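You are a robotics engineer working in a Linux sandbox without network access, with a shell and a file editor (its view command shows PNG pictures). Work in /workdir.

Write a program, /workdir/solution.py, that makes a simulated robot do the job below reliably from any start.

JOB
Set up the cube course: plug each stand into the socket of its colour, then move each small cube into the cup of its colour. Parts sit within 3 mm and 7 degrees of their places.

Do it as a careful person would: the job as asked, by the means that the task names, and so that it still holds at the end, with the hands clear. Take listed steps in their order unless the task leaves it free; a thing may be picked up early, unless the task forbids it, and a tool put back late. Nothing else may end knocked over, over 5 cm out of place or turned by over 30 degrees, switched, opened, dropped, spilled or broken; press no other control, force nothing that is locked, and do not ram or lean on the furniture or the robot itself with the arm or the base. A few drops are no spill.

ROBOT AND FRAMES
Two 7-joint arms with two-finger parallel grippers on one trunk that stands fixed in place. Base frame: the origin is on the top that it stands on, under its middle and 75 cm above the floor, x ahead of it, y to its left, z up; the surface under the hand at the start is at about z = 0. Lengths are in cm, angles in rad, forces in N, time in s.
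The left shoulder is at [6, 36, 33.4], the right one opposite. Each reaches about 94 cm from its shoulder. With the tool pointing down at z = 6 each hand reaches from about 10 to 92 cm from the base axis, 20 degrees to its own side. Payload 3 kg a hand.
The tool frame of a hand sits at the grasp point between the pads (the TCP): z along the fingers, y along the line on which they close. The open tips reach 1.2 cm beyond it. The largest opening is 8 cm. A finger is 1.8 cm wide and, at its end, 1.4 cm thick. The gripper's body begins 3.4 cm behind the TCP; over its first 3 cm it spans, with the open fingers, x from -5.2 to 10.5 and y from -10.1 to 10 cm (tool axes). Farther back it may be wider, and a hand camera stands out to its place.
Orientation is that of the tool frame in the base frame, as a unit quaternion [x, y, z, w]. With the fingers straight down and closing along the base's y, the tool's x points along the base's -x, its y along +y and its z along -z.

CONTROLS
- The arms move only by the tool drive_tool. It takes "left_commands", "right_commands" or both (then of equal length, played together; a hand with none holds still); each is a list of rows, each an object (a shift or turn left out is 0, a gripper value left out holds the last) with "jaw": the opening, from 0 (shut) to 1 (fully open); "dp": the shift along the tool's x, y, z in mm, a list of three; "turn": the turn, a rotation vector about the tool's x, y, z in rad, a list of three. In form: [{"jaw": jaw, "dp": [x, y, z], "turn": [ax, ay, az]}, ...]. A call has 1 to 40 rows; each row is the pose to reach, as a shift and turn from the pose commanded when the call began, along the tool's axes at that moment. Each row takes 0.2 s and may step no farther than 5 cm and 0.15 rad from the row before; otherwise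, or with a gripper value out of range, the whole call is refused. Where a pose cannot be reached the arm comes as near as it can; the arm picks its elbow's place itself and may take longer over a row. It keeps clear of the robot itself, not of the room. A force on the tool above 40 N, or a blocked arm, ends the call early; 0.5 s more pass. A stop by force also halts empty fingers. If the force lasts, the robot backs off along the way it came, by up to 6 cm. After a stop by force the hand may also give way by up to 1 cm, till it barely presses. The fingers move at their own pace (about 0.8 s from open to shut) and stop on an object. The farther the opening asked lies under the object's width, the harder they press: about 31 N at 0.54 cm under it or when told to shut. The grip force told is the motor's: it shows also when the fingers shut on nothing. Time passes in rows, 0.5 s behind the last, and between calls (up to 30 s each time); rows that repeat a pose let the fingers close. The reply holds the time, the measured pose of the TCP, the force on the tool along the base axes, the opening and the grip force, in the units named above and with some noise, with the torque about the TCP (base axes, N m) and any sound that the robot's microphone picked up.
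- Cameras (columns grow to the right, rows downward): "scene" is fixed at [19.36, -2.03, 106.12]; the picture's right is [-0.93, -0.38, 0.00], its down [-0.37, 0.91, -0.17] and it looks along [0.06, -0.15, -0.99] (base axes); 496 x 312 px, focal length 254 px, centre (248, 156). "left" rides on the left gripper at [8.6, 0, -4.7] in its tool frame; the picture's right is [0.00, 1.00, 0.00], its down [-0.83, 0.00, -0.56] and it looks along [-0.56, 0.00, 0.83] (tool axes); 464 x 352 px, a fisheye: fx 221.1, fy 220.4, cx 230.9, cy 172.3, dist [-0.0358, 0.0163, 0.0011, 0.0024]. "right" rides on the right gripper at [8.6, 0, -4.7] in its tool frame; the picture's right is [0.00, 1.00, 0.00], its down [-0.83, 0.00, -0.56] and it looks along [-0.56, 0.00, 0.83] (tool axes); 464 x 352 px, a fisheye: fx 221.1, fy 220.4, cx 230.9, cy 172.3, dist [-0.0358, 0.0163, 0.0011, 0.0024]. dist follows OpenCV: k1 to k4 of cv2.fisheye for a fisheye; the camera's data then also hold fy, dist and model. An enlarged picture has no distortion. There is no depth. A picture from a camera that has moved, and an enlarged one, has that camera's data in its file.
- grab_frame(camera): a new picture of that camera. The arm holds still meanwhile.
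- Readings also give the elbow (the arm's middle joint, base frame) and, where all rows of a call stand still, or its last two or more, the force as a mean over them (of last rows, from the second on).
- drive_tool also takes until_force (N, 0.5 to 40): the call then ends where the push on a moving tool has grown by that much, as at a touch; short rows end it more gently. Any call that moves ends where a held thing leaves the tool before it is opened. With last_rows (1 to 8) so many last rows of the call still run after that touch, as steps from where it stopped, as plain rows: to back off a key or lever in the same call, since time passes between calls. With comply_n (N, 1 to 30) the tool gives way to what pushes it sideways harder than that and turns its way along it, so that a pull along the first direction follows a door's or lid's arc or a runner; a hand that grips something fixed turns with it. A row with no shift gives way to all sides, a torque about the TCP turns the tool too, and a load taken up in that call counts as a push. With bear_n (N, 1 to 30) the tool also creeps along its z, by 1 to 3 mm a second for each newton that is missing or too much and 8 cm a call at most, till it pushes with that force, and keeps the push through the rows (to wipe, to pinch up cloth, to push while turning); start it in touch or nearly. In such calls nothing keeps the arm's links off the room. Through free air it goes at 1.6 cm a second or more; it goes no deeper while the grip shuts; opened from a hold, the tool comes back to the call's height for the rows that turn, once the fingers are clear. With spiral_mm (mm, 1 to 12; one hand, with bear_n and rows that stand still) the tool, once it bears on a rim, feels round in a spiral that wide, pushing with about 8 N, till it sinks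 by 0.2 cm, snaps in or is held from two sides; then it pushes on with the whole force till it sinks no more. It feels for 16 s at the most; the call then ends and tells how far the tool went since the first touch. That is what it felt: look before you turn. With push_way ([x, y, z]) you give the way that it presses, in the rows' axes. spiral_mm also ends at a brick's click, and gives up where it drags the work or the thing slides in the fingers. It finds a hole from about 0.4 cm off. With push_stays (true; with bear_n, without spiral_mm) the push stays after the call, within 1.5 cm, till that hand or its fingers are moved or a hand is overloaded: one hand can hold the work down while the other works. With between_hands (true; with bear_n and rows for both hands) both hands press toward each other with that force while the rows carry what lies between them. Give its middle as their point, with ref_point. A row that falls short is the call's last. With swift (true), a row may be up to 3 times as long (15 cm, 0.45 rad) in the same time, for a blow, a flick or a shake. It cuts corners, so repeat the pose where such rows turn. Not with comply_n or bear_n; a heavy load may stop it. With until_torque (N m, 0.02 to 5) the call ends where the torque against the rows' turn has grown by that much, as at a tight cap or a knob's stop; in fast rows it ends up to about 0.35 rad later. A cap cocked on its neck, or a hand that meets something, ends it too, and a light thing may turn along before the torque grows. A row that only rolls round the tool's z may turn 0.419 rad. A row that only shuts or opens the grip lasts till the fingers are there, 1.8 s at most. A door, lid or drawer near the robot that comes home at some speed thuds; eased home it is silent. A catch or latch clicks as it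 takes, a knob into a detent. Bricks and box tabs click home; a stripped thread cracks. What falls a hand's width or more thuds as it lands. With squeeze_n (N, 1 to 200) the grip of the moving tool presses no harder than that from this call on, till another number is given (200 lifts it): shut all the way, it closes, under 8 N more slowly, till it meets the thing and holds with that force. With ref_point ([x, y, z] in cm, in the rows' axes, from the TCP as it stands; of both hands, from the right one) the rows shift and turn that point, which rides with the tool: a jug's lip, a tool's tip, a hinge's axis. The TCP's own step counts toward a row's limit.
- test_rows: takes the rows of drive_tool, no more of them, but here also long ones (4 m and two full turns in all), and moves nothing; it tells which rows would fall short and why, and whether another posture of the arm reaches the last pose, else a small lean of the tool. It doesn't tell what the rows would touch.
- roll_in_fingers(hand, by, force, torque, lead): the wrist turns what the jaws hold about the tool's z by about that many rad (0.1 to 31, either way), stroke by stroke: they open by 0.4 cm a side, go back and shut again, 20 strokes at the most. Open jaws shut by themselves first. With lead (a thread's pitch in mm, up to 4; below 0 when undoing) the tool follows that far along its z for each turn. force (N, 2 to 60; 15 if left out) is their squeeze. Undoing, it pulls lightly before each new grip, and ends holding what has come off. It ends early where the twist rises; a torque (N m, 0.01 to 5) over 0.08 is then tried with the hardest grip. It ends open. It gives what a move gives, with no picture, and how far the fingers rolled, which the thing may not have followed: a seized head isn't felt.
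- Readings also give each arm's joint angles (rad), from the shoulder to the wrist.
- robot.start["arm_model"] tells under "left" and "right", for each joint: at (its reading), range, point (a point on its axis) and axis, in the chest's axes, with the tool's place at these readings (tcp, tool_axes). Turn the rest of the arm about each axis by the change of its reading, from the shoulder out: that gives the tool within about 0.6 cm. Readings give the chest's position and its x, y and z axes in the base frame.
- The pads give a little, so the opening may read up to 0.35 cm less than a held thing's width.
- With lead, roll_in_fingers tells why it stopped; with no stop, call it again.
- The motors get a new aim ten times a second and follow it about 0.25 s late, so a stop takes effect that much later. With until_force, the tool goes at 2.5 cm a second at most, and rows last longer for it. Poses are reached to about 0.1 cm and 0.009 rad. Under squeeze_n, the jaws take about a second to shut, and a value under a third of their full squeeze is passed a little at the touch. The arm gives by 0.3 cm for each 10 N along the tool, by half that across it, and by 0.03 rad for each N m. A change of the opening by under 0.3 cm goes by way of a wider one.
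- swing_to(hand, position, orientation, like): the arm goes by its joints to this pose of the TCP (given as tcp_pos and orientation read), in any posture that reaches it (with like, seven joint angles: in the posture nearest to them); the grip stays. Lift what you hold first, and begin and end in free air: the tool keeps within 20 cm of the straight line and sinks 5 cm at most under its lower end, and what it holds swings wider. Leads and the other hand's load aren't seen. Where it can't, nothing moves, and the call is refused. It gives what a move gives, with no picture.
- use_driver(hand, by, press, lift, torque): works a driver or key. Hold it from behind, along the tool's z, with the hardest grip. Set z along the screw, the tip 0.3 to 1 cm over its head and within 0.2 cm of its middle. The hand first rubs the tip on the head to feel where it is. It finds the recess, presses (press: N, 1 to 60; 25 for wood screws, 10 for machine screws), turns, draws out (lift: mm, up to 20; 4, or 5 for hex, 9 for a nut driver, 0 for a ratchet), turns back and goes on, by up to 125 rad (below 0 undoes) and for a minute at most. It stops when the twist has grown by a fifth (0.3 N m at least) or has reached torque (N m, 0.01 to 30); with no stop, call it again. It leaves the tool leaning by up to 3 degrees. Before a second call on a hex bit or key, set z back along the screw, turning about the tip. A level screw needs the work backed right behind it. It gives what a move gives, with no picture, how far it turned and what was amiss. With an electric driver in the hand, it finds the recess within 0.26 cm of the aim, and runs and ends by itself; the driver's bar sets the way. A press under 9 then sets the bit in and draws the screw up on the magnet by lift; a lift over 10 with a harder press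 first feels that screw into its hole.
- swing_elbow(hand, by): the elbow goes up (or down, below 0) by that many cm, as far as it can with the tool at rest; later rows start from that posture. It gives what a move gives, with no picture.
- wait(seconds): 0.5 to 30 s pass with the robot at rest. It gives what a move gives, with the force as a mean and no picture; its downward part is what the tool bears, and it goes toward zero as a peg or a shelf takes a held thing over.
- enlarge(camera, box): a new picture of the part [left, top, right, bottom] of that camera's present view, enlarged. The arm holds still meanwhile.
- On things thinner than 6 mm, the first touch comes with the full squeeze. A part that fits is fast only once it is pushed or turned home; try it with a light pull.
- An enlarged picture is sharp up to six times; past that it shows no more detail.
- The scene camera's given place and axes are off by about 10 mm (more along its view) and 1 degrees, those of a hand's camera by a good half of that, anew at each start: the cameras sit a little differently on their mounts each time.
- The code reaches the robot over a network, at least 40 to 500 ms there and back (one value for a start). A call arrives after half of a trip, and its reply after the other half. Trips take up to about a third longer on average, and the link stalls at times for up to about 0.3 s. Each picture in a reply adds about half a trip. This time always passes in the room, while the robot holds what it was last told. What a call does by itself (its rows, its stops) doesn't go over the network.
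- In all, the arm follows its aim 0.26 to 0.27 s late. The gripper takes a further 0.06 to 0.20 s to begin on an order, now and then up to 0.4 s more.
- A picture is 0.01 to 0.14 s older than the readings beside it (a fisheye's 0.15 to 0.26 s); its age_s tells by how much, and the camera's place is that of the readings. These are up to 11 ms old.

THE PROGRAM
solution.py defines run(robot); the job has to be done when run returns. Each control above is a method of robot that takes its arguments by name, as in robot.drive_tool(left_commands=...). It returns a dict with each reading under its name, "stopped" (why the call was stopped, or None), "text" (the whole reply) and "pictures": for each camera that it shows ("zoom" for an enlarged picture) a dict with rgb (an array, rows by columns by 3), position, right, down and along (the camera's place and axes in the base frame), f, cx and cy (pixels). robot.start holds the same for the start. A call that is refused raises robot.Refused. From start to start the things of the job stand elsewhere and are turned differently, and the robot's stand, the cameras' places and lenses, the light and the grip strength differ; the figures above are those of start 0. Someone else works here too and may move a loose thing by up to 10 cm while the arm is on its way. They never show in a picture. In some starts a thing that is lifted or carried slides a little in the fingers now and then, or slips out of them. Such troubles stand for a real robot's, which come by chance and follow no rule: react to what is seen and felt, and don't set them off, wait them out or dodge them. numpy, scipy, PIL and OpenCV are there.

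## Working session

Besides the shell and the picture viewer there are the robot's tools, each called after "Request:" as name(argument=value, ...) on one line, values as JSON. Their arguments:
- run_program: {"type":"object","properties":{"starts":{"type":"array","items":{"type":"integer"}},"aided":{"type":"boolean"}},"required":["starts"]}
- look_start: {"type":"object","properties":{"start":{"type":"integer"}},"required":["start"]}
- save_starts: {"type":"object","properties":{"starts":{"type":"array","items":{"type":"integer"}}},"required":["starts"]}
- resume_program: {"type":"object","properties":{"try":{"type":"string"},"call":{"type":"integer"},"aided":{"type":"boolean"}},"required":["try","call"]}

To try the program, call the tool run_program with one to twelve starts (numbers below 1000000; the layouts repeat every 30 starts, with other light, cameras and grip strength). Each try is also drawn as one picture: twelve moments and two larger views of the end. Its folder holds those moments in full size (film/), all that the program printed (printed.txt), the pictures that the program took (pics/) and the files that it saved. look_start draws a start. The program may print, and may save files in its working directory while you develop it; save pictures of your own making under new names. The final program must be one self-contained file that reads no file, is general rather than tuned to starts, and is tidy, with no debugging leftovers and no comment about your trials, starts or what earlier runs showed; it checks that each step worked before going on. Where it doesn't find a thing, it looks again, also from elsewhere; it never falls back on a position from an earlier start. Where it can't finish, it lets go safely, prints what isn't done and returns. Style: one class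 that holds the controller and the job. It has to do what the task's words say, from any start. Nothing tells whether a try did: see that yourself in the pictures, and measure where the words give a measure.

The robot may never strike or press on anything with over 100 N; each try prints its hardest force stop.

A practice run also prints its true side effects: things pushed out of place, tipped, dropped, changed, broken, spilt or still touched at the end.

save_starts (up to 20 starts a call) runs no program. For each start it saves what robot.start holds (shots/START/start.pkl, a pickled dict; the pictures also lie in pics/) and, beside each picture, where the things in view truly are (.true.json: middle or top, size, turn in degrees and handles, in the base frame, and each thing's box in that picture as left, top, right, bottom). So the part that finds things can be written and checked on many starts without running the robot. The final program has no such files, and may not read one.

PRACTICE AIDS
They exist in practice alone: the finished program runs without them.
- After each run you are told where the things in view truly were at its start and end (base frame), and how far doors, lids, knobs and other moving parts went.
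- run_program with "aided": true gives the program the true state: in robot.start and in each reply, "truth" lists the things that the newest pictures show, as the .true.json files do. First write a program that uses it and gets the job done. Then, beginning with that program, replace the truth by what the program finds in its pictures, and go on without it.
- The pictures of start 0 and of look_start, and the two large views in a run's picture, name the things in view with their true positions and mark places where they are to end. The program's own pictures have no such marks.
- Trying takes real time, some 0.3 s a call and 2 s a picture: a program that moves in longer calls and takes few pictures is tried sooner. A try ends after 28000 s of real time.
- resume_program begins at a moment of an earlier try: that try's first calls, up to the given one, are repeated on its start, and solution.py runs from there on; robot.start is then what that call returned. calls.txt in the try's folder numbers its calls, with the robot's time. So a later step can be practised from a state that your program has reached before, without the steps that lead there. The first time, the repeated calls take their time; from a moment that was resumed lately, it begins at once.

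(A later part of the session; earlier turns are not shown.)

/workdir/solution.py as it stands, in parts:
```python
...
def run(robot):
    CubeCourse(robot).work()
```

```bash
cd /workdir && sed -n 38,110p runs/025_start200/calls.txt | tr '\n' ';'; echo; python3 - <<'E'
from PIL import Image, ImageDraw
def sheet(run, nums, out):
    W=320
    ims=[]
    for n in nums:
        im=Image.open(f'runs/{run}/pics/{n:03d}_zoom.png').convert('RGB')
        im.thumbnail((W,W)); d=ImageDraw.Draw(im); d.rectangle((0,0,110,12),fill='black'); d.text((2,0),f'{run[-3:]} #{n}',fill='yellow'); ims.append(im)
    S=Image.new('RGB',(4*W,W*((len(ims)+3)//4)))
    for i,im in enumerate(ims): S.paste(im,(W*(i%4),W*(i//4)))
    S.save(out)
sheet('025_start200',[49,76,86,89,96,100,108,115,119,123,131,137],'/tmp/s200.png')
sheet('024_start155',[117,126,129,132,142,146,149,159,165,169,172,180],'/tmp/s155.png')
sheet('024_start164',[73,77,81,92,95,99,108,118,122,125,134,141],'/tmp/s164.png')
E
sed -n 1195,1270p solution.py; sed -n 1310,1396p solution.py
```

```text
38 62.8 s test_rows;39 66.2 s drive_tool;40 66.5 s enlarge;41 73.6 s test_rows;42 73.9 s test_rows;43 74.4 s test_rows;44 74.6 s test_rows;45 75.1 s test_rows;46 75.3 s test_rows;47 75.8 s test_rows;48 76.0 s test_rows;49 76.5 s test_rows;50 76.8 s test_rows;51 77.3 s test_rows;52 77.6 s test_rows;53 78.1 s test_rows;54 78.4 s test_rows;55 78.8 s test_rows;56 79.1 s test_rows;57 79.6 s test_rows;58 79.8 s test_rows;59 83.0 s swing_to;60 85.2 s swing_to;61 85.6 s test_rows;62 91.5 s drive_tool;63 91.7 s enlarge;64 93.5 s drive_tool;65 95.7 s drive_tool;66 97.8 s drive_tool;67 99.4 s drive_tool;68 99.7 s test_rows;69 100.0 s test_rows;70 106.0 s drive_tool;71 106.3 s enlarge;72 107.2 s test_rows;73 110.2 s drive_tool;74 110.5 s enlarge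;75 112.2 s drive_tool;76 113.6 s drive_tool;77 115.0 s drive_tool;78 116.2 s drive_tool;79 117.8 s drive_tool;80 118.0 s enlarge;81 119.0 s test_rows;82 122.9 s drive_tool;83 123.1 s enlarge;84 124.9 s drive_tool;85 127.1 s drive_tool;86 128.8 s drive_tool;87 130.4 s drive_tool;88 130.6 s test_rows;89 132.8 s drive_tool;90 133.1 s enlarge;91 135.1 s drive_tool;92 136.6 s drive_tool;93 138.5 s drive_tool;94 140.6 s drive_tool;95 142.2 s drive_tool;96 142.5 s enlarge;97 143.1 s test_rows;98 147.8 s drive_tool;99 148.0 s enlarge;100 149.2 s test_rows;101 154.0 s drive_tool;102 154.2 s enlarge;103 156.2 s drive_tool;104 158.4 s drive_tool;105 160.1 s drive_tool;106 161.7 s drive_tool;107 162.0 s test_rows;108 167.4 s drive_tool;109 167.7 s enlarge;110 169.6 s drive_tool;
            if cost < np.inf and box_distance(HAND_BODY, pick, own) > 0.3:
                for option in self.placings(hand, name, grip, targets):
                    option.cost, option.pick = option.cost + cost, pick
                    options.append(option)

        def cost_at(tool, opening):
            key = tuple(np.append(tool, opening).round(2))
            if key not in known:
                known[key] = crowding(clearance(tool, opening, cloud))
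            return known[key]

        def extra_cost(option):
            width = width_of(name, option.grip)
            cost = cost_at(option.pick, width + WIDE_PLAY)
            return cost + cost_at(option.place, width + NARROW_PLAY) if cost < np.inf else cost

        return cheapest(options, extra_cost)

    def choose(self, plans):
        """The first plan that its arm can carry out; that arm is made the working one."""
        for plan in itertools.islice(plans, 300):
            if self.is_out_of_reach(plan.hand, plan.pick) or self.is_out_of_reach(plan.hand, plan.place):
                continue
            self.use(plan.hand)
            over_pick, over_place = raised(plan.pick, HOVER), raised(plan.place, HOVER)
            going = self.route(self.tool(), over_pick) + [plan.pick]
            carrying = [over_pick] + self.route(over_pick, over_place, plan.name, plan.grip) + [plan.place]
            if self.reaches(going + carrying):
                return plan
            self.out_of_reach[plan.hand].append(plan.place if self.reaches(going) else plan.pick)
        return None

    def resting_places(self, name):
        """(cost, pose) for bare places within reach of both arms where a thing can stand to be taken anew."""
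        spots = []
        for twist in (0, 60, -60):
            view = None if spots else self.examine(HANDOVER, 36, twist)
            spots += [spot for spot in (bare_spots(view, HANDOVER) if view else [])
                      if all(28 < np.linalg.norm((spot - arm.shoulder)[:2]) < 74 for arm in ARMS.values())]
        rotations = [(0, turn("z", yaw_of(self.things[PLATE])))]
        if name in STANDS:
            rotations += [(cost, turn("y", tilt) @ turn("z", side))
                          for cost, tilt in LYING_TILTS for side in range(0, 360, 90)]
        rests = [(cost, on_bench(name, turn("z", yaw) @ rotation))
                 for cost, rotation in rotations for yaw in range(0, 360, 90)]
        return [(cost + 0.3 * index, frame(spot - middle_of(name, rest) * (1, 1, 0)) @ rest)
                for index, spot in enumerate(spots[:4]) for cost, rest in rests]

    # ------------------------------------------------------------------ handling

    def pick(self, plan):
        """Takes a thing; returns False if it turns out not to lie as the plan has it."""
        name, opening = plan.name, width_of(plan.name, plan.grip) + WIDE_PLAY
        was_home = self.is_home(name)
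        if not self.travel(raised(plan.pick, HOVER), opening):
            return False
        self.look_at(name)
        if name not in self.things or self.is_home(name) != was_home:
            self.failed_grasps.append(plan.pick)
            return False
        pose = levelled(self.things[name])
        pick = pose @ np.linalg.inv(plan.grip)
        if not is_near(pick, plan.pick, 1.0, 8) or clearance(pick, opening, self.cloud(name)) < 0.1:
            return False
        self.drive([raised(pick, 3.0)])
        self.drive([pick], until_force=5)
        if self.tool()[2, 3] > pick[2, 3] + 0.5:
            self.failed_grasps.append(pick)
            raise RuntimeError(f"the fingers did not get down beside {label(name)}")
        self.align(pick, np.zeros(3), 0.12)
        self.set_jaws(0)
        self.held, self.grip = name, squared_up(name, np.linalg.inv(self.tool()) @ pose, self.opening())
        self.check_hold()
        self.rise(HOVER)
        return True

    def place(self, targets, base=None):
        """Puts the held thing down at one of the (cost, pose) targets, which lie on the thing base."""
        name = self.held
        depth = 0.0 if not base else CUP_DEPTH if name in CUBES else SOCKET_TOP - PLATE_TOP
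        for x, y, lean in (offer for offer in OFFERS if name in STANDS or not offer[2]):
            plan = self.hover_over(targets)
            view = self.look(self.tool()[:3, 3] - (0, 0, 2 + height_of(name) / 2), 10)
            self.measure_grip(view)
            target = self.sighted(plan.target, base, view) if base else plan.target
            place = frame((x, y, plan.drop)) @ target @ np.linalg.inv(self.grip)
            if is_near(place, plan.place, 0.5, 4):
                if self.lower(place @ frame(rotation=turn("y", lean)), depth, plan.drop):
                    self.release(target)
                    return
                self.rise(3.0)
        raise RuntimeError(f"{label(name)} did not go into its place")

    def lower(self, place, depth, drop):
        """Lowers the held thing by feel into a hollow of some depth, to drop above its floor."""
        over = raised(place, depth - drop + 0.45)
        self.drive([raised(over, 1.2)])
        if not self.drive([over], until_force=5):
            return not depth
        self.align(over, apply(self.grip, np.array([0, 0, -height_of(self.held)])), 0.05)
        if drop:
            return self.drive([raised(place, -0.1)], until_force=3)
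        self.drive([raised(place, -0.3 if depth else -0.8)], until_force=12 if depth else 3)
        return not depth or self.tool()[2, 3] - place[2, 3] < depth - 0.55

    def release(self, pose):
        name, width, self.held = self.held, width_of(self.held, self.grip), None
        roomy = clearance(self.tool(), width + WIDE_PLAY, self.cloud(name)) > 0.3
        self.set_jaws(width + (WIDE_PLAY if roomy else NARROW_PLAY))
        self.things[name], self.sightings[name] = raised(pose, 0.02), []
        self.rise(HOVER)
        self.look_at(name)

    def put_aside(self, name):
        """Takes a thing to a bare place where either hand can take it anew; returns whether there is a way."""
        targets = self.resting_places(name)
        if name not in self.things:
            raise RuntimeError(f"{label(name)} is not where it was")
        plan = self.choose(self.plans(name, targets))
        if plan and self.pick(plan):
            self.place(targets)
        return bool(plan)

    def dig_out(self, name):
        """Puts aside what hems a thing in, and then the thing itself."""
        for other in self.hemming(name) + [name]:
            if not self.put_aside(other):
                raise RuntimeError(f"there is no way to take {label(other)}")

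    def move(self, name):
        """Takes a thing to its home, or else does what makes that possible."""
        if self.home_near(name, 1.5, 10) is not None or period_of(name) > 90 and tilt_of(self.things[name]) < 20:
            self.study(name)
        if name not in self.things or base_of(name) not in self.things or self.is_home(name):
            return
        targets, obstacle = [(0, home) for home in self.homes(name)], self.in_the_way(name)
        plan = None if obstacle else self.choose(self.plans(name, targets))
        if plan:
            if self.pick(plan):
                self.place(targets, base_of(name))
        elif not self.put_aside(obstacle or name):
            if name in CUBES or name in self.waiting:
                self.dig_out(obstacle or name)
            self.waiting.add(name)

    def recover(self):
        """After a setback: sets down what is held and lifts the hand clear."""
        if self.held:
            try:
                self.place(self.resting_places(self.held))
            except (RuntimeError, self.robot.Refused):
                if self.held:
                    self.drive([raised(self.tool(), 1 - self.tool()[2, 3])], until_force=3)
                    self.release(self.tool() @ self.grip)
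        else:
            self.set_jaws(max(self.opening(), CUP + WIDE_PLAY))
            self.rise(max(15 - self.tool()[2, 3], 1))

    # ------------------------------------------------------------------ the steps in their order

    def undone(self):
        return [name for name in STANDS + CUBES if not self.is_home(name)]
```

View /tmp/s200.png

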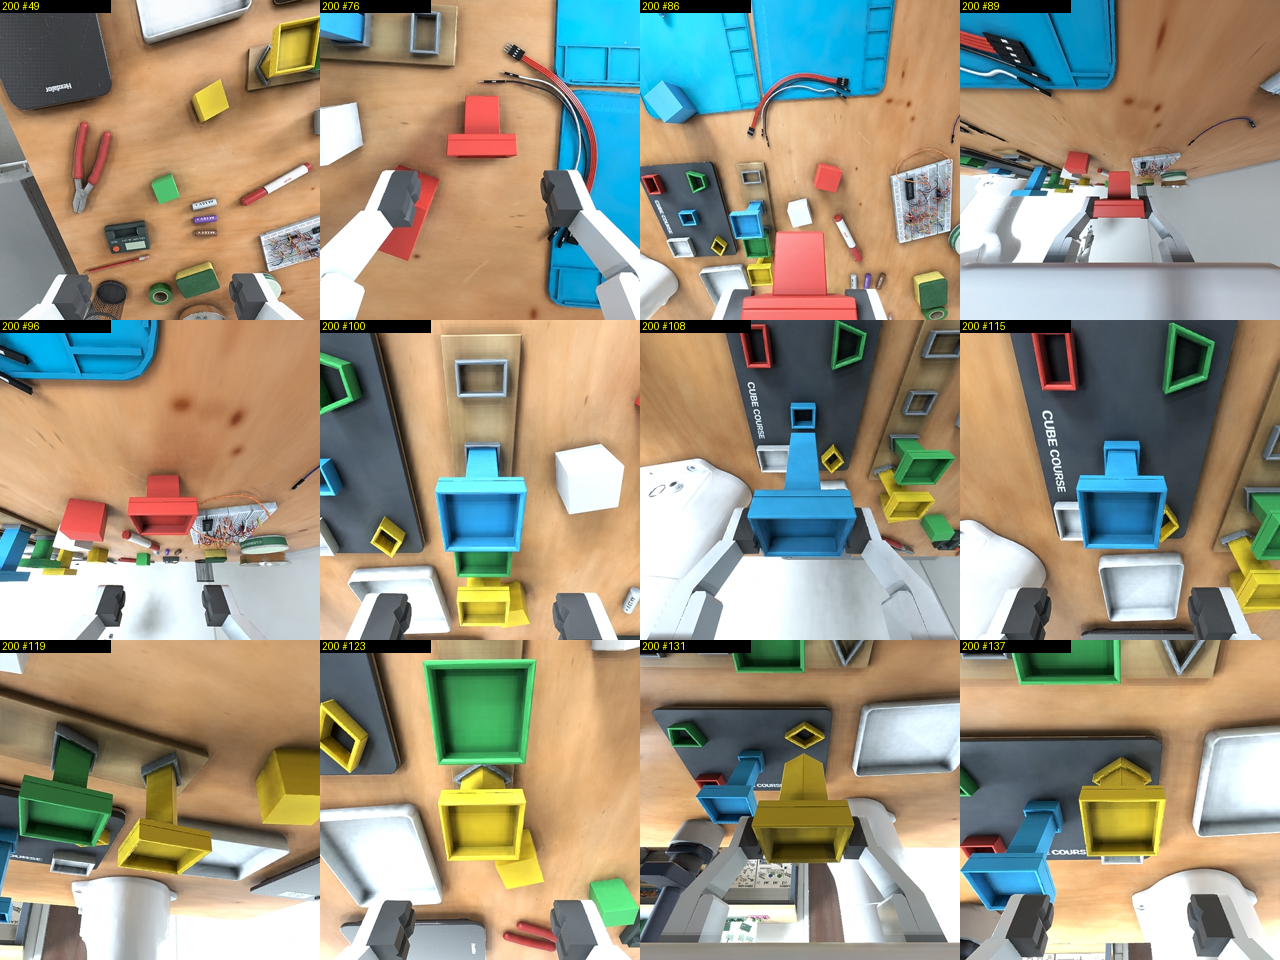

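View /tmp/s155.png

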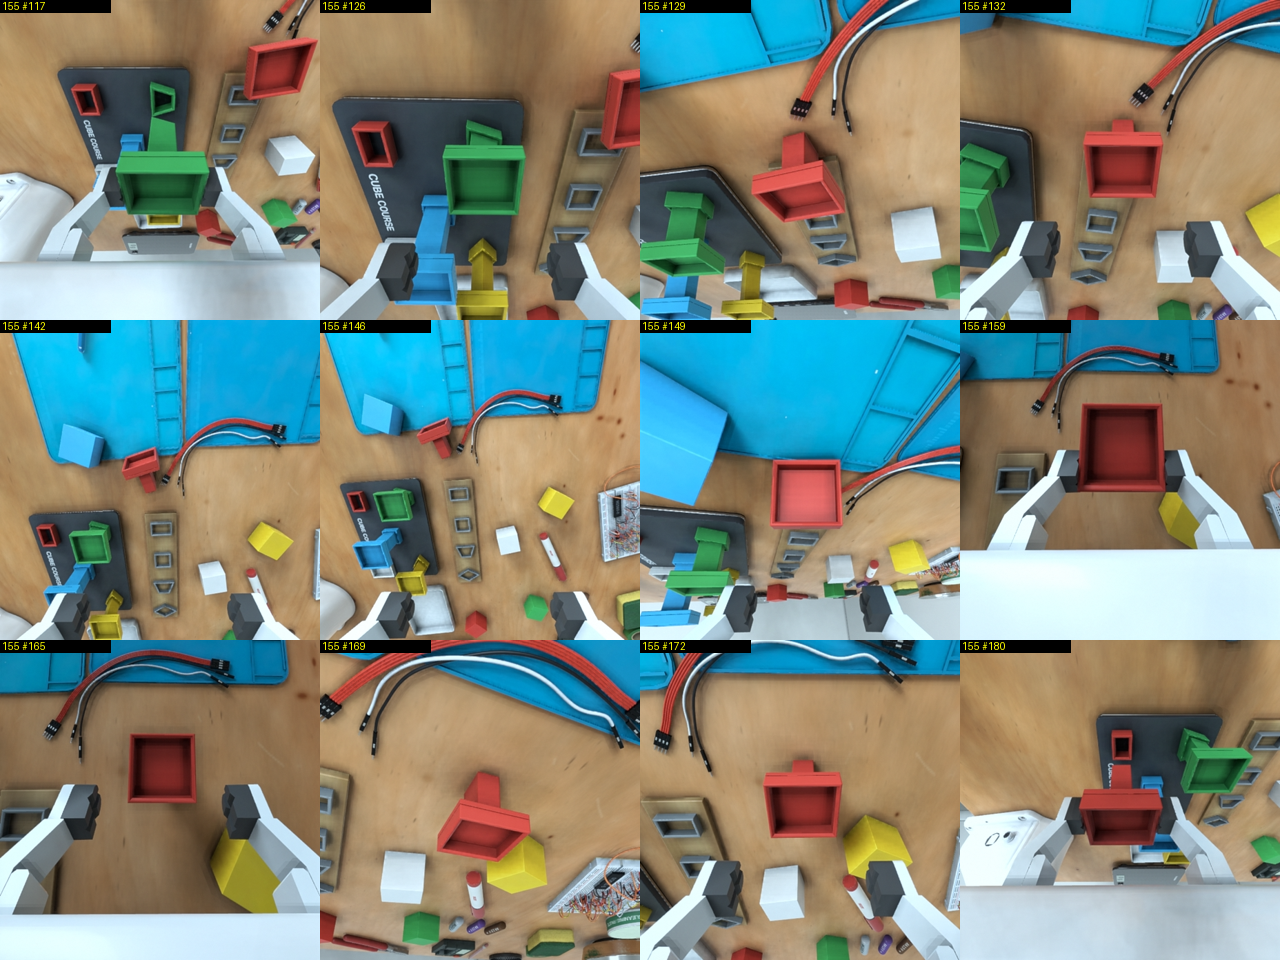

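View /tmp/s164.png

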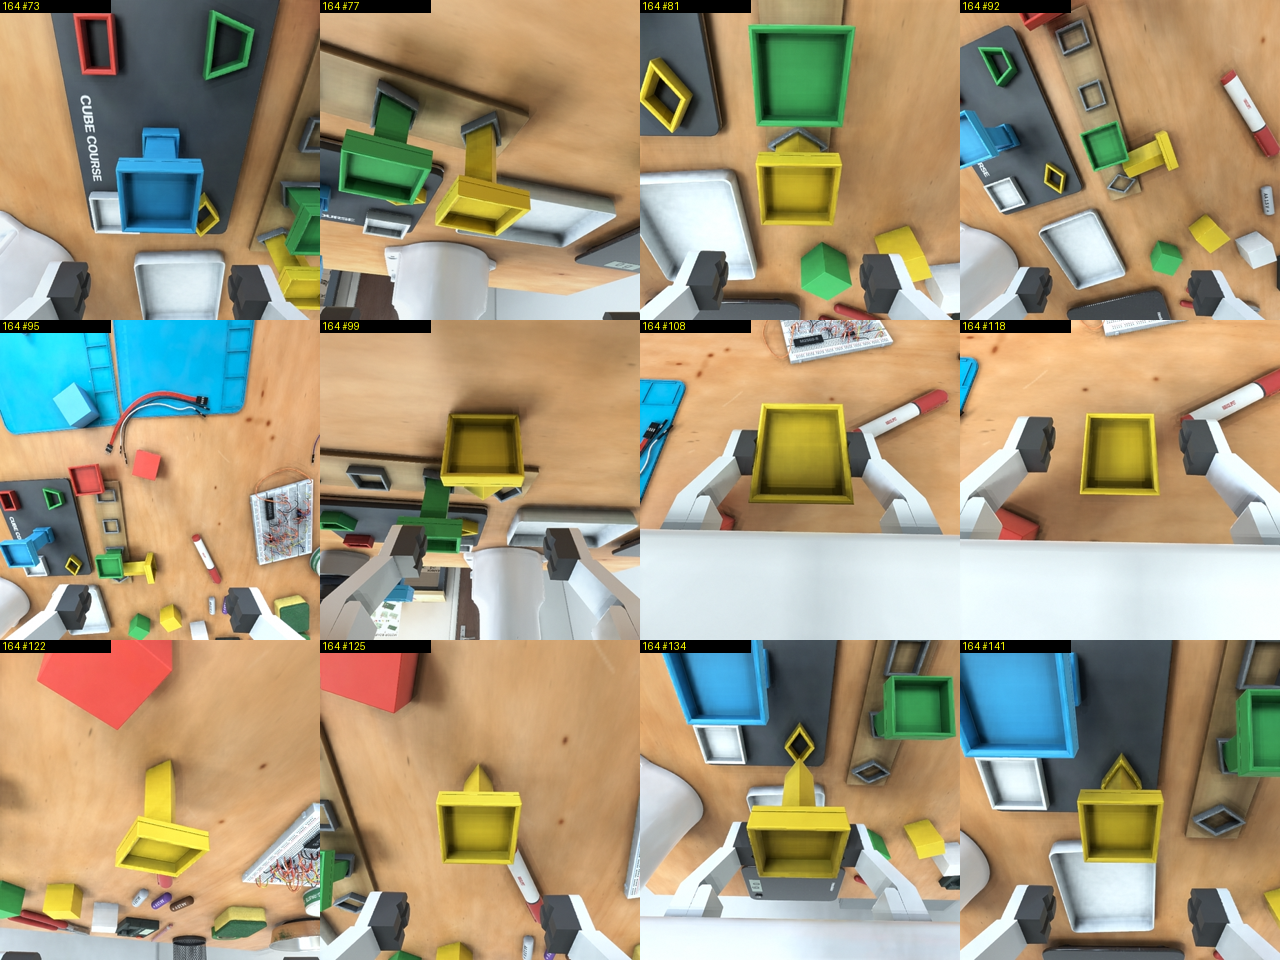

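```bash
cd /workdir && echo 155; awk '$1>=108 && $1<=126' runs/024_start155/calls.txt | tr '\n' ';'; echo; echo 164; awk '$1>=62 && $1<=80' runs/024_start164/calls.txt | tr '\n' ';'; echo; for d in runs/024_start* runs/025_start*; do cmp -s solution.py $d/solution.py || echo "differs $d"; done; python3 -m py_compile solution.py && echo compiles; grep -n -E "open\(|pickle|imwrite|\.save\(|truth" solution.py
```

```text
155
108 165.8 s drive_tool;109 165.9 s enlarge;110 167.4 s drive_tool;111 169.5 s drive_tool;112 171.2 s drive_tool;113 173.3 s drive_tool;114 174.7 s drive_tool;115 175.9 s drive_tool;116 176.0 s test_rows;117 177.7 s drive_tool;118 177.7 s enlarge;119 179.4 s test_rows;120 181.0 s drive_tool;121 181.1 s enlarge;122 185.4 s test_rows;123 188.7 s drive_tool;124 188.8 s enlarge;125 190.3 s drive_tool;126 192.3 s drive_tool;
164
62 101.8 s enlarge;63 102.5 s test_rows;64 107.3 s drive_tool;65 107.5 s enlarge;66 109.2 s drive_tool;67 111.4 s drive_tool;68 113.2 s drive_tool;69 115.6 s drive_tool;70 117.1 s drive_tool;71 118.2 s drive_tool;72 118.5 s test_rows;73 120.6 s drive_tool;74 120.8 s enlarge;75 123.1 s test_rows;76 126.0 s drive_tool;77 126.2 s enlarge;78 132.5 s test_rows;79 138.1 s drive_tool;80 138.3 s enlarge;
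compiles
```

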